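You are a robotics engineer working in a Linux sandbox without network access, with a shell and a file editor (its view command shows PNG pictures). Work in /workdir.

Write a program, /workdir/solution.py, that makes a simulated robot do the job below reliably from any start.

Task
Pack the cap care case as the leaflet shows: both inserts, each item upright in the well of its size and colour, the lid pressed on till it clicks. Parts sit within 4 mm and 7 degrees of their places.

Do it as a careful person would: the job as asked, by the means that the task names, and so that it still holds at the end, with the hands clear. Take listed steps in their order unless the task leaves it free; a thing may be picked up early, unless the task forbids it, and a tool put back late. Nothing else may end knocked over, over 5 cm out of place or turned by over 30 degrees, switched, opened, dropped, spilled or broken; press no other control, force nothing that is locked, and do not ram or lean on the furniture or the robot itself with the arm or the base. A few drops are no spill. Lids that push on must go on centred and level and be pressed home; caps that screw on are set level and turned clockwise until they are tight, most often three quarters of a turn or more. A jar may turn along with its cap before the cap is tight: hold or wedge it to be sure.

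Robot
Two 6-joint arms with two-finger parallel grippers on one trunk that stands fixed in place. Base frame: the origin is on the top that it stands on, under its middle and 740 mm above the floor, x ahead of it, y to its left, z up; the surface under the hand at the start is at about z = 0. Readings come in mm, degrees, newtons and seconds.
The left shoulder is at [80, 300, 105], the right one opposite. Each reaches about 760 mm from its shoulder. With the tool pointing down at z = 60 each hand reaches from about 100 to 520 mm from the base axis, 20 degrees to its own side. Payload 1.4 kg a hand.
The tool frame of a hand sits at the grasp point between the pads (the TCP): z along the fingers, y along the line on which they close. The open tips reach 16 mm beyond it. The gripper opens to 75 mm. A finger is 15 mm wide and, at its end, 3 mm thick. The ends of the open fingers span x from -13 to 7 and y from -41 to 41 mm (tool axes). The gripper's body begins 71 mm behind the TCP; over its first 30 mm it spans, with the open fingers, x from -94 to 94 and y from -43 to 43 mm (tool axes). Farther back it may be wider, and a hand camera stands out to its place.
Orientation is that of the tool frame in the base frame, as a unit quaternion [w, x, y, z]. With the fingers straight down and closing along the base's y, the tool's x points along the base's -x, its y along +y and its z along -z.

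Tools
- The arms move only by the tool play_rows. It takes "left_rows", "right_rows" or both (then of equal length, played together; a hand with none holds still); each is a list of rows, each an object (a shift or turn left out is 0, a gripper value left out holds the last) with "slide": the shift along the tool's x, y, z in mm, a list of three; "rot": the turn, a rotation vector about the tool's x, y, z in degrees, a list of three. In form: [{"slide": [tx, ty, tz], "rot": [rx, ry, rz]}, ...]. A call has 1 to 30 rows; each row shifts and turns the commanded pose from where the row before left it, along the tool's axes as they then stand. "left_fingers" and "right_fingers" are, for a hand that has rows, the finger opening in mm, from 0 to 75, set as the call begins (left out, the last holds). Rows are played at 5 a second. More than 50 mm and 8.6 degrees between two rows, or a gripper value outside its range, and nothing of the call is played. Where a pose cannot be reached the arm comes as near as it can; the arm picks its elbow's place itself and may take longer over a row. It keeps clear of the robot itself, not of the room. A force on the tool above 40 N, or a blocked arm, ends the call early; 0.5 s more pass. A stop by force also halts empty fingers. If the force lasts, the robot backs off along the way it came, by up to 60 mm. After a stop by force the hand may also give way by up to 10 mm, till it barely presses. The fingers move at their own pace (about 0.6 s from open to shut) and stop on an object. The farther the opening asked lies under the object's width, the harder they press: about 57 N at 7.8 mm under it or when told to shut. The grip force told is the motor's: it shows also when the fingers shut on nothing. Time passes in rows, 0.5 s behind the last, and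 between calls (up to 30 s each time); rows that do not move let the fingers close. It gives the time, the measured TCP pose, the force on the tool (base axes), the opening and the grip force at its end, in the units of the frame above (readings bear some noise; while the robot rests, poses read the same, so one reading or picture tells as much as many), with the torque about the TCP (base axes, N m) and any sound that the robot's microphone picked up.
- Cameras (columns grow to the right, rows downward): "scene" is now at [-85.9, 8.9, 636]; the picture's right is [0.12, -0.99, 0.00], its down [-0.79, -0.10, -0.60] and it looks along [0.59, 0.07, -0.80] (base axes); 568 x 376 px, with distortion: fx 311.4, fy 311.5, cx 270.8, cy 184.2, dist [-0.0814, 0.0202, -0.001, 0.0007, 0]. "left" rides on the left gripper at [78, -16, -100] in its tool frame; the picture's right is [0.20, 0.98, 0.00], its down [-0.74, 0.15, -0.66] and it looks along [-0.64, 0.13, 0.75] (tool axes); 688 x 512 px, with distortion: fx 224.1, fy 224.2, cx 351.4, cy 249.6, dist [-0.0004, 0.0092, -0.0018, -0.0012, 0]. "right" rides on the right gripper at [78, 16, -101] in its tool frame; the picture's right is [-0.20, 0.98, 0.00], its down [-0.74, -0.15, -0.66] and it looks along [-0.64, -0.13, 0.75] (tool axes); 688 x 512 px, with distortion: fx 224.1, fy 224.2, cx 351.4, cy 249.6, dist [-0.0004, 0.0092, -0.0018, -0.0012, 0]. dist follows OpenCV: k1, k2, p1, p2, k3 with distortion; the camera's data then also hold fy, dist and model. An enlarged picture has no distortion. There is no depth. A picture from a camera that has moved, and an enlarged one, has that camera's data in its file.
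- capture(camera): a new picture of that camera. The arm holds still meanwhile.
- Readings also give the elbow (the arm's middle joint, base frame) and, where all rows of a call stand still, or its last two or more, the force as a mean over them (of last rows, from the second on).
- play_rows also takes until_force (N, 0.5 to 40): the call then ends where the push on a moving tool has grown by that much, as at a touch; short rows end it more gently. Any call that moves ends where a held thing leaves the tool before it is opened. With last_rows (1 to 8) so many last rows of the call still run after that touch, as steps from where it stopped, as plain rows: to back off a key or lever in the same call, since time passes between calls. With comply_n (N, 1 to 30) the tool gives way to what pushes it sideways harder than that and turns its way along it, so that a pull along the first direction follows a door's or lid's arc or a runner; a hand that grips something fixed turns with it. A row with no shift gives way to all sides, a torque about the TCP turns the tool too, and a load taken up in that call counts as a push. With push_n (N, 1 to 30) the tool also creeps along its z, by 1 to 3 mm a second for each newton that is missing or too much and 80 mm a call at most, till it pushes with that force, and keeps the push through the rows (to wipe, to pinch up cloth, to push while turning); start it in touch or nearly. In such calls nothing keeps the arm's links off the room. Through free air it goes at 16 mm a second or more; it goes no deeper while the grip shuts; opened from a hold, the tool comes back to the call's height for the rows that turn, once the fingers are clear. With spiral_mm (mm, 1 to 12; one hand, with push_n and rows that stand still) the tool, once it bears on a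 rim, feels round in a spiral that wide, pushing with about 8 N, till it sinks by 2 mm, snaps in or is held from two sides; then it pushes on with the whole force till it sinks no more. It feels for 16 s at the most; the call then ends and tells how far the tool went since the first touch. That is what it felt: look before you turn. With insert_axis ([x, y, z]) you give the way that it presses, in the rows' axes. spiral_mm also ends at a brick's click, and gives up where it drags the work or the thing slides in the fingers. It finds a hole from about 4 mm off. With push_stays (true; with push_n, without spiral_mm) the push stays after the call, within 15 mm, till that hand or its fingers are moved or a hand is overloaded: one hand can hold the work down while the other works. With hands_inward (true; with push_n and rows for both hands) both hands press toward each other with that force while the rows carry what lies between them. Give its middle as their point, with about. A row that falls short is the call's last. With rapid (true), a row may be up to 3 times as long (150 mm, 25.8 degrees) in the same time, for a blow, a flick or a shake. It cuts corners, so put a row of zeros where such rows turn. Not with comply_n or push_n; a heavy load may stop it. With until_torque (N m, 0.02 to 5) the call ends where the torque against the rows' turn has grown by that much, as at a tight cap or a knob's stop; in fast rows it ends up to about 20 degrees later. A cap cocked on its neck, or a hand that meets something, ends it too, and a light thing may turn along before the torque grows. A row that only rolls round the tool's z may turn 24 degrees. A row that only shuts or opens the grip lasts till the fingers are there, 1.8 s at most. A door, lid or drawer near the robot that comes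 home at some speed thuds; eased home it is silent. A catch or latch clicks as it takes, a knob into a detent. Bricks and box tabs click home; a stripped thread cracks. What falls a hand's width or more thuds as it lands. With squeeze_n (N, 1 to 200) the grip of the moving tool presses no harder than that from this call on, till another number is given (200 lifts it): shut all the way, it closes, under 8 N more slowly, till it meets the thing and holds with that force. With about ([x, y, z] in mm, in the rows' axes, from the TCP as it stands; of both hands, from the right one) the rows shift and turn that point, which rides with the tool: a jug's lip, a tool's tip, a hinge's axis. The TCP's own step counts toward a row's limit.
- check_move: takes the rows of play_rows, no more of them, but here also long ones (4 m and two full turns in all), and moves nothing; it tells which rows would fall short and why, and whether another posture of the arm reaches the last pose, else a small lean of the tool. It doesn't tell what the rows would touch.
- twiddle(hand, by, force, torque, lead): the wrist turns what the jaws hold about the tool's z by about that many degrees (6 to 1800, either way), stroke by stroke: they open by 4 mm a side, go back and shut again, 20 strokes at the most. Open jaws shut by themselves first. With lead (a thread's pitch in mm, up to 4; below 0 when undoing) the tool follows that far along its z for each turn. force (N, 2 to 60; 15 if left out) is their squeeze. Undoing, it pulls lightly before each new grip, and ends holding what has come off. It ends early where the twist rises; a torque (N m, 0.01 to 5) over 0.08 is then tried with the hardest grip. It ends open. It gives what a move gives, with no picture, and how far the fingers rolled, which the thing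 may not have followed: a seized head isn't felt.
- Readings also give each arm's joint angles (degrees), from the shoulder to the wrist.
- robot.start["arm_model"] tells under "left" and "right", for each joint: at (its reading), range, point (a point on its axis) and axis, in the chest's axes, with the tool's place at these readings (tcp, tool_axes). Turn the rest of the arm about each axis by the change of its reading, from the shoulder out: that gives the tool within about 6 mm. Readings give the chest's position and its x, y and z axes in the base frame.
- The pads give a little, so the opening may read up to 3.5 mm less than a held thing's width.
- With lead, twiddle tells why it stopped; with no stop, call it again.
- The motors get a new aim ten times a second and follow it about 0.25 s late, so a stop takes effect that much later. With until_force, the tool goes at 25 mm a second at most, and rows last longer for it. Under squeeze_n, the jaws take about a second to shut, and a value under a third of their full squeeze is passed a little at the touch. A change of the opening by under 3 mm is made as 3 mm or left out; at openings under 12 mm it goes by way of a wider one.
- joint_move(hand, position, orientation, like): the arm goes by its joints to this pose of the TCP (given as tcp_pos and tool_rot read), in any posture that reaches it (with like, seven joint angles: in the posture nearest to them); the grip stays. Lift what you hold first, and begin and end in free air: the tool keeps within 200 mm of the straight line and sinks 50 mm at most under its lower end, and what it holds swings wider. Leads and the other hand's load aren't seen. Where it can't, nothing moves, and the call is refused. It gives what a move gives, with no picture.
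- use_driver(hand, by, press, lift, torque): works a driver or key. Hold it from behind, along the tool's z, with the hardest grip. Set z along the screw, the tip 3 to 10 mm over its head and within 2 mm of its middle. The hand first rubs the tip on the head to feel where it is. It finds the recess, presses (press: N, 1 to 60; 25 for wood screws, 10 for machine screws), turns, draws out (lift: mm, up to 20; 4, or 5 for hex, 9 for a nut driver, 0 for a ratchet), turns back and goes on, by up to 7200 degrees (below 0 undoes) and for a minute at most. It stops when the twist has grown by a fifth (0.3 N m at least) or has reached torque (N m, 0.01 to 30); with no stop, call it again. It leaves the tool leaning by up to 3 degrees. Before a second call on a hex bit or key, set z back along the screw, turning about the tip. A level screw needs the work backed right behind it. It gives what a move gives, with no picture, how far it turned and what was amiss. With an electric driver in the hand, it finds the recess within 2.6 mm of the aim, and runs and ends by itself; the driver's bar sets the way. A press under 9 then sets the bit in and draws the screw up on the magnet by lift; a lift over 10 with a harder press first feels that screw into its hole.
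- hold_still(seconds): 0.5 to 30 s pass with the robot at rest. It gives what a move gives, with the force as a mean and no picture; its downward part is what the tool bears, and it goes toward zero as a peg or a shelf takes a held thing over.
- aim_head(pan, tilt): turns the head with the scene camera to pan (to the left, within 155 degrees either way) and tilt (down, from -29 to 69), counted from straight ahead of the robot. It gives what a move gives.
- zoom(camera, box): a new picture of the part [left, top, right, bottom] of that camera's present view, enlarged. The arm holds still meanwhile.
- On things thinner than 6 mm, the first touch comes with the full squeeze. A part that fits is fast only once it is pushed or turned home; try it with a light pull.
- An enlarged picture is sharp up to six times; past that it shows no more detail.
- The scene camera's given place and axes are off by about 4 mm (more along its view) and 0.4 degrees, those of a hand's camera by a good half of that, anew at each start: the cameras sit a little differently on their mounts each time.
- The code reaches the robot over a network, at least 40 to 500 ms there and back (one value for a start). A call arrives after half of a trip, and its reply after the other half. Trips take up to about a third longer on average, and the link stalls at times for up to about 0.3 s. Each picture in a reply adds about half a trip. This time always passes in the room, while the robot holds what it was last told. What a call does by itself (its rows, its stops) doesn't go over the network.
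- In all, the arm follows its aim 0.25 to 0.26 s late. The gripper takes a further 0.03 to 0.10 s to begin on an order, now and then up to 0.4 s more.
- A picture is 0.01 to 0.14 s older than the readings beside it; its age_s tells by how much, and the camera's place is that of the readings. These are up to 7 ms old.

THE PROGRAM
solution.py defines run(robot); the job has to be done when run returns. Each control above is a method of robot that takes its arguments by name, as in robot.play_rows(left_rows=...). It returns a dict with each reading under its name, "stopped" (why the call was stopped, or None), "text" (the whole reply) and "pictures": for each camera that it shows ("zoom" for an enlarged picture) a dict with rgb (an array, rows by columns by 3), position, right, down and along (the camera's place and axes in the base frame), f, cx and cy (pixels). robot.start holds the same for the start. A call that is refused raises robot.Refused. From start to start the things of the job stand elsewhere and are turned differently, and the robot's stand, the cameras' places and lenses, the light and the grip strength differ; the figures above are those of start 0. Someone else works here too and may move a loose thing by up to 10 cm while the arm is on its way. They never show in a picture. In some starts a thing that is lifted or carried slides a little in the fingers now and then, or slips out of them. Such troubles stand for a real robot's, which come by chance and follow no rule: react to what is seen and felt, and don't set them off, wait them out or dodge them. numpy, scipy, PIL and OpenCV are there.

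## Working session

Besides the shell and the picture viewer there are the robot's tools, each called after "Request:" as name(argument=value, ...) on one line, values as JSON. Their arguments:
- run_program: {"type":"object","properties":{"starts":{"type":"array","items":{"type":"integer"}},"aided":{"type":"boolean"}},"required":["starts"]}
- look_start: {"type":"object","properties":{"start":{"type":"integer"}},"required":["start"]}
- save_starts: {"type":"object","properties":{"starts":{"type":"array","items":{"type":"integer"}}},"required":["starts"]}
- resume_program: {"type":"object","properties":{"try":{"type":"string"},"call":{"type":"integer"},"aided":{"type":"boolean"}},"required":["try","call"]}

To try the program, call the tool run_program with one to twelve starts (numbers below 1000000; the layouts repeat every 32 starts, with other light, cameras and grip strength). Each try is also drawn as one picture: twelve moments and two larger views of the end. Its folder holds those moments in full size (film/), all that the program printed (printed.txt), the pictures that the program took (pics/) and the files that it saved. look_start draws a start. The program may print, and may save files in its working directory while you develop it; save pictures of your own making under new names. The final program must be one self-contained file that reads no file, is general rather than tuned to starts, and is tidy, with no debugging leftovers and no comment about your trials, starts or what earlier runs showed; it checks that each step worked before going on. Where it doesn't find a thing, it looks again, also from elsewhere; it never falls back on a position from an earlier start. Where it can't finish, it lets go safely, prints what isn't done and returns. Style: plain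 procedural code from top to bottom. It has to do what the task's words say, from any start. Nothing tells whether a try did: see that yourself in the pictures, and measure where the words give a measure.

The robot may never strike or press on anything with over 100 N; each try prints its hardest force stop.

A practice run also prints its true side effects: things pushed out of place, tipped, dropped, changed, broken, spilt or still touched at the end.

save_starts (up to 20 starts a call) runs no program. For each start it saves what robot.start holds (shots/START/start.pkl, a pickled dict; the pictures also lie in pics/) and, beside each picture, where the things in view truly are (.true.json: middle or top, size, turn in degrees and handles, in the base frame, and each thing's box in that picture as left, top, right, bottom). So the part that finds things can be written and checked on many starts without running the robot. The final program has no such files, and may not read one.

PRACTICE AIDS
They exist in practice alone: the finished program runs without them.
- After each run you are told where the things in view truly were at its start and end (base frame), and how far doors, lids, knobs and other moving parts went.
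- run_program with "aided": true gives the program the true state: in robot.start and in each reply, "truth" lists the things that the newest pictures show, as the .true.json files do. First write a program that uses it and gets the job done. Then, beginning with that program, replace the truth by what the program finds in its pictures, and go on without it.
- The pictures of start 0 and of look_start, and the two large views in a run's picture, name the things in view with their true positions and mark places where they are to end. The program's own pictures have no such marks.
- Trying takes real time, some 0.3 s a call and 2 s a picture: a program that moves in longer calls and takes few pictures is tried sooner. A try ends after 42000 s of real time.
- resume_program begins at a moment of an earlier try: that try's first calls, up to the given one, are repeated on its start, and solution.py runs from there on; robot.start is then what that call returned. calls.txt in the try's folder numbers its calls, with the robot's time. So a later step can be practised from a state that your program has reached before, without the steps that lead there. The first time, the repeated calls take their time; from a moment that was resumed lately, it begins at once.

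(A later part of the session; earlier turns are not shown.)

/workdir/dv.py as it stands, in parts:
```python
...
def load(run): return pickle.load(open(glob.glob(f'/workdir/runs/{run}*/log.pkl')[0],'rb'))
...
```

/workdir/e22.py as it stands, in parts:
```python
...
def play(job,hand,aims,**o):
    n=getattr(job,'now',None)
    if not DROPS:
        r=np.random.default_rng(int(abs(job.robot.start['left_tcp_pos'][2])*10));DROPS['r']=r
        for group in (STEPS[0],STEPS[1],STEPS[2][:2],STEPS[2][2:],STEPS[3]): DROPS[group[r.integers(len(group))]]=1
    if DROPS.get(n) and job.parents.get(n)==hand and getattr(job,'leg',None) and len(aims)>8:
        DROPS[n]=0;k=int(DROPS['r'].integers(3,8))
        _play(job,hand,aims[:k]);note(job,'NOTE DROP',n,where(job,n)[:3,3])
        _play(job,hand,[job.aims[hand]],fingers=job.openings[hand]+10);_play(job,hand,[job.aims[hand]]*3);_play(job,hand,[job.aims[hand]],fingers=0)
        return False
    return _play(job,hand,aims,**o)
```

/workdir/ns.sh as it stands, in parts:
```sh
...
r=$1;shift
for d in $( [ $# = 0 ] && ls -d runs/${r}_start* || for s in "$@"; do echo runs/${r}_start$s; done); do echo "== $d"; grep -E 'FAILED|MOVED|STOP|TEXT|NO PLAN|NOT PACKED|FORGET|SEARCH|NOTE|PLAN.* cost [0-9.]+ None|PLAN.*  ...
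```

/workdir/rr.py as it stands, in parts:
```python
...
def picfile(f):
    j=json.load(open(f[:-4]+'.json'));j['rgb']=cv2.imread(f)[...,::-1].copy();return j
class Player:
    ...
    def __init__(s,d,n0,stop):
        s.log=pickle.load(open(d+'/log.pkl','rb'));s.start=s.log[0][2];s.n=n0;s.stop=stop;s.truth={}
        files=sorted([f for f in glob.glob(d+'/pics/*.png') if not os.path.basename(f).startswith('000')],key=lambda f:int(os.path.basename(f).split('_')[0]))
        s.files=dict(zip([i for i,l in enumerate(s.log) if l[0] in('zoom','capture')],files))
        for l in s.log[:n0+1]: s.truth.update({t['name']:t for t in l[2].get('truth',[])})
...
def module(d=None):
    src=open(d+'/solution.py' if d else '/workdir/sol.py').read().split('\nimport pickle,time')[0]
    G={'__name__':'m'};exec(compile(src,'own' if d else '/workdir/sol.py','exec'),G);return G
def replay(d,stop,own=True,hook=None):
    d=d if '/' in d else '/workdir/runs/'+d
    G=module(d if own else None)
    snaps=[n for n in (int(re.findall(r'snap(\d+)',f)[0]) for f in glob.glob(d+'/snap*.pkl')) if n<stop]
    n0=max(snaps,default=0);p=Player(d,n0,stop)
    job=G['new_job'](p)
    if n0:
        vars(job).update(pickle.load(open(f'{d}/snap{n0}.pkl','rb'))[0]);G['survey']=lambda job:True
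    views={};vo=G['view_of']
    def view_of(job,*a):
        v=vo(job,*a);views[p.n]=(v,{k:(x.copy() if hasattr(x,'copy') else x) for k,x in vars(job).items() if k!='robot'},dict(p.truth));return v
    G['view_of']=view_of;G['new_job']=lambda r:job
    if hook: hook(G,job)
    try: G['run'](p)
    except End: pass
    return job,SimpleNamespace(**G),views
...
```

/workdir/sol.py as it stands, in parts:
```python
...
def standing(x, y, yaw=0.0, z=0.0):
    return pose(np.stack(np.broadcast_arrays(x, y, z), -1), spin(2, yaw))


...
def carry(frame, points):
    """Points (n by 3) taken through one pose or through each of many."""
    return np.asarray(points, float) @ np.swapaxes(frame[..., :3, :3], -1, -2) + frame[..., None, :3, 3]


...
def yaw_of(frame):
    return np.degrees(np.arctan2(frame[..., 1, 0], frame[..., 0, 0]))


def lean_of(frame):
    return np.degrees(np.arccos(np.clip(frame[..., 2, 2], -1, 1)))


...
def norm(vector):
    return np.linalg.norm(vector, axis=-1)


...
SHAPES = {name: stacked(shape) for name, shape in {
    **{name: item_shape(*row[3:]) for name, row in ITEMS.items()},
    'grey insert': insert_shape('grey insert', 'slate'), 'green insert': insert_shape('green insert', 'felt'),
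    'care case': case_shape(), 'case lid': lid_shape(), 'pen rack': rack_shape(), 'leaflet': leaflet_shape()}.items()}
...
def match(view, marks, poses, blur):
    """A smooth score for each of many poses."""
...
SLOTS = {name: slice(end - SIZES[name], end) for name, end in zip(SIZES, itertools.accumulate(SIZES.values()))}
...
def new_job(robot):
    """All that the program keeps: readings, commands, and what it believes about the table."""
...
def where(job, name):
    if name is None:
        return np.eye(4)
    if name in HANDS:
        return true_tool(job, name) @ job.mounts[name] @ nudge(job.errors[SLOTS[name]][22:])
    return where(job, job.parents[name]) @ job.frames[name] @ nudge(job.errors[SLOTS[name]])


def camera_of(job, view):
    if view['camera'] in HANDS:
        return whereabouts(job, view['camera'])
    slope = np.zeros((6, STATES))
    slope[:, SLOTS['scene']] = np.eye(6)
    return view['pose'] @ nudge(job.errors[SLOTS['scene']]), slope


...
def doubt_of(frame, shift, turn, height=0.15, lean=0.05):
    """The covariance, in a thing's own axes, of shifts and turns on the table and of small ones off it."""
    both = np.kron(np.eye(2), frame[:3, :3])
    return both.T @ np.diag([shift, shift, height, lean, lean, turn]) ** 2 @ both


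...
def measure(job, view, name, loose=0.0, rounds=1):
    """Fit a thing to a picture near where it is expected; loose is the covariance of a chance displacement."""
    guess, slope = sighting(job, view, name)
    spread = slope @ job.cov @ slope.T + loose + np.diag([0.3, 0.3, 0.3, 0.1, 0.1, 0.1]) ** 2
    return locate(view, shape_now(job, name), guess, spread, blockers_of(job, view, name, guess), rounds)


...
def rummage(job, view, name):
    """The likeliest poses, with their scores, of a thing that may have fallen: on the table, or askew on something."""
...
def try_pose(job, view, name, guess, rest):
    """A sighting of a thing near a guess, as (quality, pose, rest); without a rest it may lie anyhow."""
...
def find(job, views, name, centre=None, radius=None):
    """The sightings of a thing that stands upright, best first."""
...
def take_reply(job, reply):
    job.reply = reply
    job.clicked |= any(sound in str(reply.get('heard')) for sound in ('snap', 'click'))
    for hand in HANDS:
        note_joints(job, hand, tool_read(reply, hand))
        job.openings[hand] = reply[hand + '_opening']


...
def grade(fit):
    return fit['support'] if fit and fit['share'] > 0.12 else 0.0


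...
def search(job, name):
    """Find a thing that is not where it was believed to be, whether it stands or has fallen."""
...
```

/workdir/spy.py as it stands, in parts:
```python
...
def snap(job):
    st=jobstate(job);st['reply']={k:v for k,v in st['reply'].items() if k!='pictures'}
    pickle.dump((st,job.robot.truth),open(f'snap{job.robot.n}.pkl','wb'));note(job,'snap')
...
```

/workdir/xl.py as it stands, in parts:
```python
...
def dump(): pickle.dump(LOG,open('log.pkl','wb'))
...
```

```bash
cd /workdir && grep -h -i -c "search" runs/04[2-5]*/notes.txt | tr '\n' ' '; grep -i -E "search|DROP" runs/043_start13[0-3]/notes.txt | cut -c1-190 | head -70
```

```text
1 0 0 0 0 1 0 1 0 0 0 7 6 21 6 5 17 7 5 runs/043_start130/notes.txt:[151] NOTE DROP paste jar [140.4  39.1  84.1]
runs/043_start130/notes.txt:[157] SEARCH paste jar 0s ([139.0, 47.0, 22.0], -67.0, 0) (array([139.6,  46.2,  22. ]), 0)
runs/043_start130/notes.txt:[218] NOTE DROP proofer bottle [319.   96.5  75.3]
runs/043_start130/notes.txt:[224] SEARCH proofer bottle 8s ([259.0, 210.0, 15.0], 73.0, 90) (array([258.8, 209.3,  15. ]), 90)
runs/043_start130/notes.txt:[226] SEARCH proofer bottle 7s ([259.0, 210.0, 15.0], 73.0, 90) (array([259. , 209.3,  15. ]), 90)
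runs/043_start130/notes.txt:[369] NOTE DROP felt brush [ 480.8 -188.2   54.1]
runs/043_start130/notes.txt:[375] SEARCH felt brush 0s ([459.0, -193.0, 23.0], 0.0, 40) (array([ 448.2, -192.6,   22. ]), 0)
runs/043_start130/notes.txt:[384] SEARCH felt brush 0s ([459.0, -193.0, 23.0], 0.0, 40) (array([ 448.1, -192.6,   22. ]), 0)
runs/043_start130/notes.txt:[393] SEARCH felt brush 0s ([459.0, -193.0, 23.0], 0.0, 40) (array([ 448.1, -192.7,   22. ]), 0)
runs/043_start130/notes.txt:[402] SEARCH felt brush 0s ([459.0, -193.0, 23.0], 0.0, 40) (array([ 448.2, -192.7,   22. ]), 0)
runs/043_start130/notes.txt:[411] SEARCH felt brush 0s ([459.0, -193.0, 23.0], 0.0, 40) (array([ 448.1, -192.6,   22. ]), 0)
runs/043_start130/notes.txt:[420] SEARCH felt brush 0s ([459.0, -193.0, 23.0], 0.0, 40) (array([ 448.1, -192.7,   22. ]), 0)
runs/043_start130/notes.txt:[429] SEARCH felt brush 0s ([459.0, -193.0, 23.0], 0.0, 40) (array([ 448.3, -192.8,   22. ]), 0)
runs/043_start130/notes.txt:[438] SEARCH felt brush 0s ([459.0, -193.0, 23.0], 0.0, 40) (array([ 448.1, -192.5,   22. ]), 0)
runs/043_start130/notes.txt:[447] SEARCH felt brush 0s ([459.0, -193.0, 23.0], 0.0, 40) (array([ 448. , -192.7,   22. ]), 0)
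runs/043_start130/notes.txt:[456] SEARCH felt brush 0s ([459.0, -193.0, 23.0], 0.0, 40) (array([ 448.1, -192.7,   22. ]), 0)
runs/043_start130/notes.txt:[465] SEARCH felt brush 0s ([459.0, -193.0, 23.0], 0.0, 40) (array([ 448.1, -192.8,   22. ]), 0)
runs/043_start130/notes.txt:[474] SEARCH felt brush 0s ([459.0, -193.0, 23.0], 0.0, 40) (array([ 448.2, -192.8,   22. ]), 0)
runs/043_start130/notes.txt:[483] SEARCH felt brush 0s ([459.0, -193.0, 23.0], 0.0, 40) (array([ 448. , -192.7,   22. ]), 0)
runs/043_start130/notes.txt:[492] SEARCH felt brush 0s ([459.0, -193.0, 23.0], 0.0, 40) (array([ 448.2, -192.8,   22. ]), 0)
runs/043_start130/notes.txt:[529] NOTE DROP suede eraser [254.6 -29.  114.7]
runs/043_start130/notes.txt:[541] SEARCH suede eraser 10s ([220.0, -10.0, 9.0], -175.0, 90) (array([220.1, -10.5,   9. ]), 90)
runs/043_start130/notes.txt:[642] SEARCH felt brush 7s ([459.0, -193.0, 23.0], 0.0, 40) (array([ 428.9, -189.4,   39.7]), 76)
runs/043_start130/notes.txt:[644] SEARCH felt brush 7s ([459.0, -193.0, 23.0], 0.0, 40) (array([ 448. , -192.7,   22. ]), 0)
runs/043_start130/notes.txt:[659] SEARCH felt brush 8s ([459.0, -193.0, 23.0], 0.0, 40) (array([ 428.2, -189.1,   40.4]), 76)
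runs/043_start131/notes.txt:[180] NOTE DROP wax jar [309.6  45.8  64.8]
runs/043_start131/notes.txt:[186] SEARCH wax jar 0s ([301.0, 53.0, 22.0], -154.0, 0) (array([302.2,  52.2,  22. ]), 0)
runs/043_start131/notes.txt:[255] NOTE DROP rinse bottle [278.6  36.5  63.7]
runs/043_start131/notes.txt:[261] SEARCH rinse bottle 8s ([352.0, 65.0, 15.0], -69.0, 90) (array([353.2,  64.2,  15. ]), 90)
runs/043_start131/notes.txt:[279] SEARCH rinse bottle 7s ([349.0, 65.0, 15.0], -69.0, 90) (array([350.2,  64.5,  15. ]), 90)
runs/043_start131/notes.txt:[387] NOTE DROP stain soap [ 303.7 -473.6  108.3]
runs/043_start131/notes.txt:[393] SEARCH stain soap 0s None (array([ 304. , -474.1,   22. ]), 0)
runs/043_start131/notes.txt:[498] NOTE DROP lint refill [ 242.6 -400.9   46.5]
runs/043_start131/notes.txt:[504] SEARCH lint refill 0s None (array([ 241.7, -401.6,   30. ]), 0)
runs/043_start131/notes.txt:[603] NOTE DROP red fabric pen [ 280.1 -350.3  115.7]
runs/043_start131/notes.txt:[609] SEARCH red fabric pen 4s ([233.0, -386.0, 7.0], -52.0, 90) (array([ 232.9, -387.4,    7. ]), 90)
runs/043_start132/notes.txt:[75] SEARCH grey insert 14s ([479.0, -201.0, 36.0], -92.0, 9) (array([ 476.3, -199.7,   39.7]), 9)
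runs/043_start132/notes.txt:[183] NOTE DROP paste jar [344.8 365.6  46.5]
runs/043_start132/notes.txt:[189] SEARCH paste jar 0s ([347.0, 374.0, 22.0], 129.0, 0) (array([347.1, 374. ,  22. ]), 0)
runs/043_start132/notes.txt:[298] NOTE DROP wash bottle [185.6 243.1  88. ]
runs/043_start132/notes.txt:[364] SEARCH wash bottle 126s ([155.0, 305.0, 15.0], -154.0, 90) (array([156.6, 305. ,  15. ]), 90)
runs/043_start132/notes.txt:[425] SEARCH wash bottle 129s ([155.0, 305.0, 15.0], -154.0, 90) (array([156.4, 304.3,  15. ]), 90)
runs/043_start132/notes.txt:[490] SEARCH wash bottle 98s ([155.0, 305.0, 15.0], -154.0, 90) (array([156.8, 304.7,  15. ]), 90)
runs/043_start133/notes.txt:[168] NOTE DROP paste jar [282.9 402.9  93.6]
runs/043_start133/notes.txt:[174] SEARCH paste jar 0s ([262.0, 386.0, 22.0], -40.0, 0) (array([263. , 385.3,  22. ]), 0)
runs/043_start133/notes.txt:[229] NOTE DROP proofer bottle [149.3 227.8  48.3]
runs/043_start133/notes.txt:[235] SEARCH proofer bottle 7s ([192.0, 251.0, 15.0], -62.0, 90) (array([192.7, 251. ,  15. ]), 90)
runs/043_start133/notes.txt:[411] NOTE DROP felt brush [ 443.6 -188.9   53.5]
runs/043_start133/notes.txt:[417] SEARCH felt brush 0s ([448.0, -142.0, 11.0], -83.0, 90) (array([ 426.9, -128.1,   22. ]), 0)
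runs/043_start133/notes.txt:[433] SEARCH felt brush 0s ([448.0, -142.0, 11.0], -83.0, 90) (array([ 427.2, -128. ,   22. ]), 0)
runs/043_start133/notes.txt:[444] SEARCH felt brush 0s ([448.0, -142.0, 11.0], -83.0, 90) (array([ 427.4, -128. ,   22. ]), 0)
runs/043_start133/notes.txt:[459] SEARCH felt brush 0s ([448.0, -142.0, 11.0], -83.0, 90) (array([ 426.6, -127.7,   22. ]), 0)
runs/043_start133/notes.txt:[474] SEARCH felt brush 0s ([448.0, -142.0, 11.0], -83.0, 90) (array([ 426.9, -127.9,   22. ]), 0)
runs/043_start133/notes.txt:[490] SEARCH felt brush 0s ([448.0, -142.0, 11.0], -83.0, 90) (array([ 426.9, -127.8,   22. ]), 0)
runs/043_start133/notes.txt:[506] SEARCH felt brush 0s ([448.0, -142.0, 11.0], -83.0, 90) (array([ 427.4, -128. ,   22. ]), 0)
runs/043_start133/notes.txt:[522] SEARCH felt brush 0s ([448.0, -142.0, 11.0], -83.0, 90) (array([ 427.1, -127.9,   22. ]), 0)
runs/043_start133/notes.txt:[538] SEARCH felt brush 0s ([448.0, -142.0, 11.0], -83.0, 90) (array([ 427.2, -127.8,   22. ]), 0)
runs/043_start133/notes.txt:[554] SEARCH felt brush 0s ([448.0, -142.0, 11.0], -83.0, 90) (array([ 427. , -127.7,   22. ]), 0)
runs/043_start133/notes.txt:[570] SEARCH felt brush 0s ([448.0, -142.0, 11.0], -83.0, 90) (array([ 426.9, -127.9,   22. ]), 0)
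runs/043_start133/notes.txt:[586] SEARCH felt brush 8s ([448.0, -142.0, 11.0], -83.0, 90) (array([ 447.8, -142.9,   11. ]), 90)
runs/043_start133/notes.txt:[629] SEARCH sweatband tape 0s ([286.0, -472.0, 21.0], -36.0, 0) (array([ 284.6, -471.6,   21. ]), 0)
runs/043_start133/notes.txt:[642] NOTE DROP sweatband tape [ 320.5 -436.1   39.4]
runs/043_start133/notes.txt:[648] SEARCH sweatband tape 0s ([323.0, -436.0, 21.0], -41.0, 0) (array([ 322.4, -435.5,   21. ]), 0)
runs/043_start133/notes.txt:[823] NOTE DROP purple fabric pen [ 377.5 -242.2   74. ]
runs/043_start133/notes.txt:[829] SEARCH purple fabric pen 5s ([393.0, -279.0, 7.0], -159.0, 90) (array([ 392. , -279.1,    7. ]), 90)
```

```bash
cd /workdir && cat > t.py <<'EOF'
from rr import *
import sys
S=SimpleNamespace(**module())
cases=[]
for d in sorted(glob.glob('runs/03[6-9]_*')+glob.glob('runs/04[0-3]_*')):
    if not os.path.exists(d+'/log.pkl') or not os.path.exists(d+'/notes.txt'): continue
    seen=set()
    for l in open(d+'/notes.txt'):
        m=re.match(r'\[(\d+)\] SEARCH (.*?) (\d+)s (None|\(\[.*?\].*?\))',l)
        if m and m[2] in S.ITEMS and int(m[3])<15 and (m[2],m[4]) not in seen:
            seen.add((m[2],m[4]));cases.append((d,int(m[1]),m[2]))
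print(len(cases),flush=True)
out=[]
for d,n,name in cases[int(sys.argv[1])::2]:
    try:
        job,G,views=replay('/workdir/'+d,n+1)
    except Exception as e: print(d,n,'ERR',repr(e)[:80]);continue
    ks=[k for k in views if k<=n and k>n-7 and views[k][0]['camera']=='scene' and name not in views[k][1]['frames']]
    if not ks: print(d,n,name,'no view');continue
    k=ks[0];v=views[k][0];st={a:b for a,b in views[k][1].items() if a not in('lenses','reply')}
    out.append((d,k,name,{a:b for a,b in v.items() if a not in('tones',)},st,views[k][2].get(name)))
    print(d,k,name,flush=True)
pickle.dump(out,open(f'search{sys.argv[1]}.pkl','wb'))
EOF
(OMP_NUM_THREADS=1 timeout 570 python3 t.py 0 > o0.txt 2>&1 &); OMP_NUM_THREADS=1 timeout 570 python3 t.py 1 > o1.txt 2>&1; sleep 5; tail -3 o0.txt o1.txt; grep -c . o0.txt o1.txt
```

```text
o0.txt:6
o1.txt:34tail: option used in invalid context -- 3
```

```bash
cd /workdir && cat o0.txt; echo; cat o1.txt | cut -c1-100; ps aux | grep t.py | head; ls -la search*.pkl
```

```text
41
runs/039_start101 171 felt brush
runs/039_start74 387 black fabric pen
runs/041_start103 363 sweatband tape
runs/041_start113 132 sweatband tape
runs/041_start113 451 purple fabric pen
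runs/041_start116 354 teal fabric pen
runs/042_start120 168 paste jar

41
runs/039_start102 377 purple fabric pen
runs/039_start94 147 black fabric pen
runs/041_start111 312 teal fabric pen
runs/041_start113 449 teal fabric pen
runs/041_start113 454 black fabric pen
runs/042_start103 134 balm jar
runs/042_start123 352 lint refill
DIVERGED at 248 aim_head play_rows
runs/043_start128 251 proofer bottle no view
DIVERGED at 410 aim_head play_rows
runs/043_start128 413 sweatband tape no view
DIVERGED at 179 aim_head play_rows
runs/043_start129 182 balm jar no view
DIVERGED at 384 aim_head play_rows
runs/043_start129 387 stain soap no view
DIVERGED at 639 aim_head play_rows
runs/043_start129 648 black fabric pen no view
DIVERGED at 221 aim_head play_rows
runs/043_start130 224 proofer bottle no view
DIVERGED at 519 play_rows aim_head
runs/043_start130 541 suede eraser no view
DIVERGED at 258 aim_head play_rows
runs/043_start131 261 rinse bottle no view
DIVERGED at 390 aim_head play_rows
runs/043_start131 393 stain soap no view
DIVERGED at 606 aim_head play_rows
runs/043_start131 609 red fabric pen no view
DIVERGED at 171 aim_head play_rows
runs/043_start133 174 paste jar no view
DIVERGED at 414 aim_head play_rows
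runs/043_start133 417 felt brush no view
DIVERGED at 623 play_rows aim_head
runs/043_start133 648 sweatband tape no view
agent    12846  0.0  0.0   7696  3260 ?        S    23:30   0:00 timeout 570 python3 t.py 0
agent    12873  0.0  0.0   4320  2684 ?        S    23:31   0:00 grep t.py
-rw-r--r-- 1 agent agent 49389358 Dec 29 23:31 search1.pkl
```

```bash
cd /workdir && pkill -f "t.py 0"; cat > t.py <<'EOF'
from rr import *
import sys
S=SimpleNamespace(**module())
cases=[]
for d in sorted(glob.glob('runs/03[6-9]_*')+glob.glob('runs/04[0-3]_*')):
    if not os.path.exists(d+'/log.pkl') or not os.path.exists(d+'/notes.txt'): continue
    seen=set()
    for l in open(d+'/notes.txt'):
        m=re.match(r'\[(\d+)\] SEARCH (.*?) (\d+)s (None|\(\[.*?\].*?\))',l)
        if m and m[2] in S.ITEMS and int(m[3])<15 and (m[2],m[4]) not in seen:
            seen.add((m[2],m[4]));cases.append((d,int(m[1]),m[2]))
for d,n,name in cases[int(sys.argv[1])::2]:
    snaps=[k for k in (int(re.findall(r'snap(\d+)',f)[0]) for f in glob.glob(d+'/snap*.pkl')) if k<n]
    if not snaps: continue
    p=Player(d,n,n)
    if p.log[0][2]['time_s']>0 or p.log[n][0]!='zoom': continue
    job=S.new_job(p);vars(job).update(pickle.load(open(f'{d}/snap{max(snaps)}.pkl','rb'))[0])
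    r=[l[2] for l in p.log[:n+1] if 'left_tcp_pos' in l[2]][-1]
    S.take_reply(job,r)
    job.frames.pop(name,None);job.parents.pop(name,None)
    v=S.view_of(job,'scene',picfile(p.files[n]))
    up=S.find(job,[v],name)
    ru=[S.try_pose(job,v,name,f,rest) for _,f,_,rest in S.rummage(job,v,name)]
    t=p.truth.get(name)
    def s(x):
        if not x: return '-'
        q,f,rest=max(x,key=lambda a:a[0]);c=S.carry(f,[S.SHAPES[name]['middle']])[0]
        return f"{q:.2f} lean {S.lean_of(f):.0f}{'*' if rest is None else ''} err {S.norm(c-t['centre']) if t else -1:.0f}"
    print(d[5:],n,name[:7],'tilt',t and t['tilt'],'| up',s(up),'| lying',s([x for x in ru if x[2] is not None and S.lean_of(x[1])>45]),'| askew',s([x for x in ru if x[2] is None]),flush=True)
EOF
(OMP_NUM_THREADS=1 timeout 570 python3 t.py 0 > o0.txt 2>&1 &); OMP_NUM_THREADS=1 timeout 570 python3 t.py 1 > o1.txt 2>&1; sleep 20; cat o0.txt o1.txt
```

```text
039_start101 171 felt br tilt 0 | up 0.86 lean 0 err 1 | lying 0.60 lean 90 err 4 | askew 0.37 lean 100* err 202
039_start74 387 black f tilt 0 | up 0.73 lean 0 err 1 | lying 0.42 lean 90 err 307 | askew 0.36 lean 13* err 174
041_start103 363 sweatba tilt 0 | up 0.71 lean 0 err 1 | lying 0.41 lean 90 err 2 | askew 0.31 lean 91* err 188
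041_start113 132 sweatba tilt 0 | up 0.75 lean 0 err 1 | lying 0.47 lean 90 err 145 | askew 0.39 lean 83* err 131
041_start113 456 purple  tilt 0 | up 0.89 lean 0 err 1 | lying 0.52 lean 90 err 58 | askew 0.24 lean 60* err 228
041_start116 354 teal fa tilt 0 | up 0.84 lean 0 err 1 | lying 0.35 lean 90 err 99 | askew 0.35 lean 14* err 107
042_start120 168 paste j tilt 0 | up 0.79 lean 0 err 1 | lying 0.38 lean 90 err 4 | askew 0.21 lean 122* err 184
043_start128 209 wax jar tilt 0 | up 0.84 lean 0 err 2 | lying 0.48 lean 90 err 6 | askew 0.10 lean 103* err 242
043_start128 343 stain s tilt 0 | up 0.81 lean 0 err 63 | lying 0.69 lean 90 err 62 | askew 0.46 lean 117* err 311
043_start128 501 teal fa tilt 90 | up 0.37 lean 0 err 57 | lying 0.78 lean 90 err 2 | askew 0.23 lean 80* err 185
043_start129 281 proofer tilt 90 | up 0.29 lean 0 err 63 | lying 0.79 lean 90 err 2 | askew 0.38 lean 1* err 87
043_start129 508 sweatba tilt 0 | up 0.84 lean 0 err 2 | lying 0.56 lean 90 err 1 | askew 0.50 lean 90* err 59
043_start130 157 paste j tilt 0 | up 0.75 lean 0 err 1 | lying 0.29 lean 90 err 3 | askew 0.13 lean 25* err 168
043_start130 375 felt br tilt 40 | up 0.78 lean 0 err 11 | lying 0.77 lean 90 err 15 | askew 0.48 lean 13* err 50
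043_start131 186 wax jar tilt 0 | up 0.77 lean 0 err 1 | lying 0.41 lean 90 err 8 | askew 0.17 lean 127* err 199
043_start131 279 rinse b tilt 90 | up 0.33 lean 0 err 182 | lying 0.74 lean 90 err 1 | askew 0.21 lean 91* err 246
043_start131 504 lint re tilt None | up 0.80 lean 0 err -1 | lying 0.25 lean 90 err -1 | askew 0.49 lean 98* err -1
043_start132 189 paste j tilt 0 | up 0.77 lean 0 err 0 | lying 0.36 lean 90 err 4 | askew 0.19 lean 111* err 211
043_start133 235 proofer tilt 90 | up 0.29 lean 0 err 58 | lying 0.80 lean 90 err 1 | askew 0.37 lean 1* err 80
043_start133 629 sweatba tilt 0 | up 0.80 lean 0 err 1 | lying 0.38 lean 90 err 225 | askew 0.37 lean 80* err 191
043_start133 829 purple  tilt 90 | up 0.23 lean 0 err 256 | lying 0.83 lean 90 err 1 | askew 0.19 lean 98* err 166
039_start102 377 purple  tilt 0 | up 0.84 lean 0 err 1 | lying 0.44 lean 90 err 256 | askew 0.20 lean 9* err 164
039_start94 147 black f tilt 0 | up 0.79 lean 0 err 2 | lying 0.41 lean 90 err 240 | askew 0.36 lean 90* err 221
041_start111 312 teal fa tilt 0 | up 0.86 lean 0 err 0 | lying 0.36 lean 90 err 98 | askew 0.27 lean 104* err 206
041_start113 454 teal fa tilt 0 | up 0.85 lean 0 err 1 | lying 0.39 lean 90 err 62 | askew 0.49 lean 1* err 46
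041_start113 458 black f tilt 0 | up 0.80 lean 0 err 1 | lying 0.28 lean 90 err 213 | askew 0.41 lean 78* err 241
042_start103 134 balm ja tilt 0 | up 0.74 lean 0 err 0 | lying 0.41 lean 90 err 6 | askew 0.15 lean 103* err 251
042_start123 352 lint re tilt None | up 0.78 lean 0 err -1 | lying 0.45 lean 90 err -1 | askew 0.39 lean 96* err -1
043_start128 251 proofer tilt 90 | up 0.27 lean 0 err 66 | lying 0.82 lean 90 err 3 | askew 0.38 lean 1* err 260
043_start128 413 sweatba tilt 0 | up 0.73 lean 0 err 1 | lying 0.36 lean 90 err 146 | askew 0.37 lean 81* err 236
043_start129 182 balm ja tilt 0 | up 0.79 lean 0 err 2 | lying 0.37 lean 90 err 6 | askew 0.57 lean 3* err 43
043_start129 387 stain s tilt 90 | up 0.48 lean 0 err 14 | lying 0.76 lean 90 err 1 | askew 0.46 lean 92* err 175
043_start129 648 black f tilt 0 | up 0.34 lean 0 err 316 | lying 0.00 lean 90 err 277 | askew -
043_start130 224 proofer tilt 90 | up 0.26 lean 0 err 52 | lying 0.80 lean 90 err 1 | askew 0.62 lean 89* err 25
043_start130 541 suede e tilt 90 | up 0.16 lean 0 err 293 | lying 0.23 lean 90 err 232 | askew 0.47 lean 96* err 232
043_start131 261 rinse b tilt 90 | up 0.24 lean 0 err 295 | lying 0.76 lean 90 err 1 | askew 0.36 lean 1* err 335
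043_start131 393 stain s tilt None | up 0.80 lean 0 err -1 | lying 0.67 lean 90 err -1 | askew 0.38 lean 92* err -1
043_start131 609 red fab tilt 90 | up 0.29 lean 0 err 312 | lying 0.86 lean 90 err 1 | askew 0.20 lean 93* err 128
043_start133 174 paste j tilt 0 | up 0.78 lean 0 err 1 | lying 0.35 lean 90 err 7 | askew 0.10 lean 90* err 228
043_start133 417 felt br tilt 90 | up 0.70 lean 0 err 28 | lying 0.86 lean 90 err 1 | askew 0.66 lean 105* err 57
043_start133 648 sweatba tilt 0 | up 0.75 lean 0 err 1 | lying 0.39 lean 90 err 229 | askew 0.40 lean 71* err 153
```

```bash
cd /workdir && grep -H "MOVED" runs/0*/notes.txt | grep -E "care case|pen rack|leaflet" | sed -E 's/\.0([],) ])/\1/g' | cut -c1-170 | head -40; echo
```

```text
runs/041_start105/notes.txt:[156] MOVED care case [283, 136, 16] -84 -> [291, 138, 16] -81 tilt 0
```

```bash
cd /workdir && grep -H "MOVED" runs/0[34]*/notes.txt | python3 -c "
import sys,re,collections,numpy as np
c=collections.Counter()
for l in sys.stdin:
    m=re.search(r'runs/(\S+)/notes.txt:\[(\d+)\] MOVED (.*?) \[(.*?)\] (\S+) -> \[(.*?)\] (\S+)',l)
    a=np.array(eval(m[4]));b=np.array(eval(m[6]));d=np.linalg.norm(a-b)
    if d>20 and not m[1].startswith('043'): print(m[1],m[2],m[3],round(d),m[5],m[7])
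" | head -60; grep -l -i "someone\|moved by" runs/04[12]*/*.txt | head -3; ls runs/042_start103 | grep -v -E "snap|weak"
```

```text
033_start64 46 wax jar 59 83.0 157.0
037_start66 82 wax jar 84 34.0 35.0
037_start74 69 green insert 741 103.0 3.0
calls.txt
film
film.png
job.pkl
log.pkl
notes.txt
pics
printed.txt
solution.py
```

```bash
cd /workdir && cat > t.py <<'EOF'
from rr import *
import collections
for d in sorted(glob.glob('runs/03[3-9]_*')+glob.glob('runs/04[0-3]_*')):
    if not os.path.exists(d+'/log.pkl'): continue
    log=pickle.load(open(d+'/log.pkl','rb'))
    if log[0][2]['time_s']>0: continue
    T={};touched=set();out=[]
    for n,(k,kw,r) in enumerate(log):
        for t in r.get('truth',[]):
            o=T.get(t['name'])
            if o and np.linalg.norm(np.subtract(o[1]['centre'],t['centre'])[:2])>15 and abs(o[1]['centre'][2]-t['centre'][2])<1.5 and t['name'] not in touched:
                out.append(f"{t['name'][:9]}@{o[0]}-{n} {np.linalg.norm(np.subtract(o[1]['centre'],t['centre'])):.0f}mm {(t['yaw']-o[1]['yaw']+180)%360-180:.0f}deg")
            if o and abs(o[1]['centre'][2]-t['centre'][2])>3: touched.add(t['name'])
            T[t['name']]=(n,t)
    print(d[5:],len(log),out)
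EOF
OMP_NUM_THREADS=1 python3 t.py | cut -c1-200
```

```text
033_start64 50 ['wax jar@45-46 59mm 74deg']
033_start69 54 []
033_start82 46 []
033_start84 96 []
034_start64 79 []
034_start69 110 []
034_start70 107 []
034_start71 118 []
034_start76 260 []
034_start82 46 []
035_start65 486 []
035_start67 505 []
035_start71 409 []
035_start82 570 ['sweatband@323-324 57mm 1deg']
037_start66 428 ['wax jar@81-82 84mm 1deg']
037_start71 536 ['grey inse@33-34 69mm 0deg']
037_start74 70 []
037_start75 501 []
037_start76 520 []
037_start77 487 []
037_start89 575 []
037_start94 549 ['green ins@45-46 30mm 0deg']
039_start100 550 []
039_start101 536 []
039_start102 591 []
039_start71 487 []
039_start74 655 []
039_start89 515 []
039_start94 704 []
039_start96 542 []
041_start103 474 []
041_start104 606 []
041_start105 653 []
041_start110 626 []
041_start111 542 []
041_start112 648 []
041_start113 664 ['green ins@143-144 55mm 0deg']
041_start115 94 []
041_start116 555 []
041_start121 569 []
042_start103 578 ['balm jar@125-126 61mm 2deg']
042_start115 571 []
042_start117 578 []
042_start118 513 []
042_start119 570 []
042_start120 572 ['paste jar@160-161 51mm 1deg']
042_start122 578 []
042_start123 510 []
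042_start124 559 []
042_start125 497 []
042_start127 593 []
043_start128 576 []
043_start129 741 []
043_start130 660 []
043_start131 712 []
043_start132 492 []
043_start133 949 ['sweatband@621-622 61mm 1deg', 'sweatband@622-623 37mm 0deg']
```

```bash
cd /workdir && cat > t.py <<'EOF'
from rr import *
import sys
S=SimpleNamespace(**module())
rng=np.random.default_rng(1)
for d in sorted(glob.glob('runs/042_*'))[int(sys.argv[1])::2]:
    log=pickle.load(open(d+'/log.pkl','rb'))
    snaps=sorted(int(re.findall(r'snap(\d+)',f)[0]) for f in glob.glob(d+'/snap*.pkl'))
    for n0 in snaps[1:-2:4]:
        p=Player(d,n0,n0)
        job=S.new_job(p);vars(job).update(pickle.load(open(f'{d}/snap{n0}.pkl','rb'))[0])
        ns=[n for n in range(n0,n0+8) if log[n][0]=='zoom' and log[n][1]['camera']=='scene' and n>n0]
        if not ns: continue
        n=ns[0];S.take_reply(job,[l[2] for l in log[:n+1] if 'left_tcp_pos' in l[2]][-1])
        v=S.view_of(job,'scene',picfile(p.files[n]))
        true=S.where(job,'care case');f0=S.measure(job,v,'care case')
        if not f0 or f0['share']<0.3: continue
        res=[]
        for k in range(2):
            a=rng.uniform(0,6.3);r=rng.uniform(20,100)
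            old=S.standing(true[0,3]+r*np.cos(a),true[1,3]+r*np.sin(a),S.yaw_of(true)+rng.normal()*2)
            job.frames['care case']=old;job.errors[S.SLOTS['care case']]=0
            t=time.process_time()
            there=S.measure(job,v,'care case');f=S.measure(job,v,'care case',S.doubt_of(old,45,3),30)
            e=S.norm((S.camera_of(job,v)[0]@f['seen'])[:2,3]-true[:2,3]) if f else -1
            res.append(f"r{r:.0f} {S.grade(there):.2f}->{S.grade(f):.2f} err {e:.0f} {time.process_time()-t:.0f}s")
        print(d[9:],n,len(job.packed),f"true {S.grade(f0):.2f}/{f0['share']:.1f}",res,flush=True)
EOF
(OMP_NUM_THREADS=1 timeout 570 python3 t.py 0 > o0.txt 2>&1 &); OMP_NUM_THREADS=1 timeout 570 python3 t.py 1 > o1.txt 2>&1; sleep 20; cat o0.txt o1.txt | head -50
```

```text
start103 85 1 true 0.77/0.5 ['r96 0.20->0.77 err 0 2s', 'r45 0.18->0.77 err 0 2s']
start103 212 5 true 0.73/0.8 ['r53 0.21->0.76 err 0 2s', 'r80 0.22->0.75 err 1 2s']
start103 302 9 true 0.64/0.7 ['r83 0.21->0.65 err 7 2s', 'r31 0.27->0.65 err 7 2s']
start103 438 13 true 0.74/0.8 ['r41 0.40->0.66 err 7 3s', 'r59 0.29->0.70 err 0 2s']
start117 123 1 true 0.93/0.5 ['r78 0.10->0.92 err 0 2s', 'r33 0.37->0.89 err 0 2s']
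start117 219 5 true 0.57/0.3 ['r70 0.09->0.58 err 5 2s', 'r93 0.18->0.53 err 10 2s']
start117 314 9 true 0.61/0.6 ['r57 0.17->0.70 err 2 2s', 'r88 0.18->0.69 err 3 2s']
start117 415 13 true 0.65/0.6 ['r87 0.45->0.68 err 42 2s', 'r80 0.34->0.71 err 2 2s']
start119 121 1 true 0.68/0.7 ['r75 0.12->0.67 err 1 3s', 'r84 0.15->0.66 err 1 2s']
start119 229 5 true 0.68/0.8 ['r88 0.16->0.64 err 1 3s', 'r58 0.14->0.64 err 1 3s']
start119 320 9 true 0.64/0.8 ['r72 0.26->0.63 err 1 3s', 'r43 0.16->0.60 err 0 3s']
start119 434 13 true 0.59/0.7 ['r84 0.08->0.52 err 0 3s', 'r59 0.13->0.54 err 2 3s']
start122 118 1 true 0.88/0.5 ['r67 0.13->0.88 err 0 2s', 'r94 0.10->0.89 err 0 2s']
start122 235 5 true 0.59/0.6 ['r73 0.18->0.59 err 6 2s', 'r37 0.24->0.58 err 5 2s']
start122 339 9 true 0.80/0.6 ['r86 0.22->0.79 err 0 3s', 'r45 0.24->0.82 err 0 2s']
start122 433 13 true 0.76/0.7 ['r52 0.35->0.74 err 1 3s', 'r54 0.29->0.71 err 1 2s']
start124 87 1 true 0.74/0.6 ['r50 0.10->0.73 err 1 2s', 'r54 0.09->0.74 err 1 2s']
start124 194 5 true 0.72/0.9 ['r85 0.15->0.70 err 0 2s', 'r36 0.20->0.69 err 1 2s']
start124 417 13 true 0.73/0.8 ['r41 0.48->0.66 err 7 2s', 'r81 0.27->0.67 err 0 2s']
start127 117 1 true 0.85/0.6 ['r50 0.18->0.85 err 1 2s', 'r56 0.13->0.84 err 0 2s']
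start127 223 5 true 0.81/0.7 ['r78 0.18->0.79 err 1 2s', 'r49 0.18->0.77 err 1 2s']
start127 326 9 true 0.86/0.5 ['r43 0.22->0.82 err 0 2s', 'r66 0.25->0.80 err 0 2s']
start127 449 13 true 0.82/0.7 ['r83 0.12->0.74 err 1 2s', 'r93 0.17->0.72 err 1 2s']
start115 91 1 true 0.86/0.5 ['r96 0.04->0.79 err 1 2s', 'r45 0.26->0.86 err 1 2s']
start115 196 5 true 0.74/0.6 ['r53 0.13->0.77 err 1 2s', 'r80 0.15->0.72 err 1 2s']
start115 303 9 true 0.72/0.8 ['r83 0.11->0.67 err 1 2s', 'r31 0.27->0.68 err 1 3s']
start115 418 13 true 0.84/0.5 ['r41 0.24->0.67 err 1 3s', 'r59 0.15->0.70 err 1 2s']
start118 80 1 true 0.88/0.4 ['r78 0.15->0.92 err 0 2s', 'r33 0.17->0.89 err 0 2s']
start118 275 9 true 0.83/0.5 ['r70 0.19->0.84 err 0 2s', 'r93 0.13->0.81 err 0 2s']
start118 371 13 true 0.74/0.7 ['r57 0.19->0.67 err 0 3s', 'r88 0.20->0.68 err 0 3s']
start120 108 1 true 0.88/0.5 ['r87 0.26->0.88 err 0 2s', 'r80 0.21->0.90 err 0 2s']
start120 218 5 true 0.68/0.5 ['r75 0.20->0.71 err 1 2s', 'r84 0.22->0.71 err 1 2s']
start120 324 9 true 0.72/0.7 ['r88 0.22->0.72 err 1 3s', 'r58 0.23->0.71 err 1 3s']
start120 411 13 true 0.74/0.7 ['r72 0.25->0.73 err 1 3s', 'r43 0.31->0.72 err 1 3s']
start123 86 1 true 0.70/0.6 ['r84 0.10->0.68 err 0 3s', 'r59 0.15->0.71 err 0 2s']
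start123 186 5 true 0.70/0.9 ['r67 0.17->0.72 err 2 2s', 'r94 0.17->0.74 err 1 3s']
start123 278 9 true 0.85/0.3 ['r73 0.20->0.81 err 1 2s', 'r37 0.41->0.80 err 1 2s']
start123 377 13 true 0.71/0.8 ['r86 0.20->0.69 err 1 2s', 'r45 0.27->0.65 err 0 3s']
start125 87 1 true 0.90/0.4 ['r52 0.10->0.91 err 0 2s', 'r54 0.14->0.91 err 0 2s']
start125 190 5 true 0.73/0.7 ['r50 0.17->0.72 err 0 2s', 'r54 0.17->0.72 err 0 2s']
start125 279 9 true 0.68/0.8 ['r85 0.12->0.67 err 1 3s', 'r36 0.25->0.67 err 1 2s']
start125 367 13 true 0.78/0.6 ['r41 0.31->0.77 err 0 2s', 'r81 0.26->0.74 err 0 2s']
```

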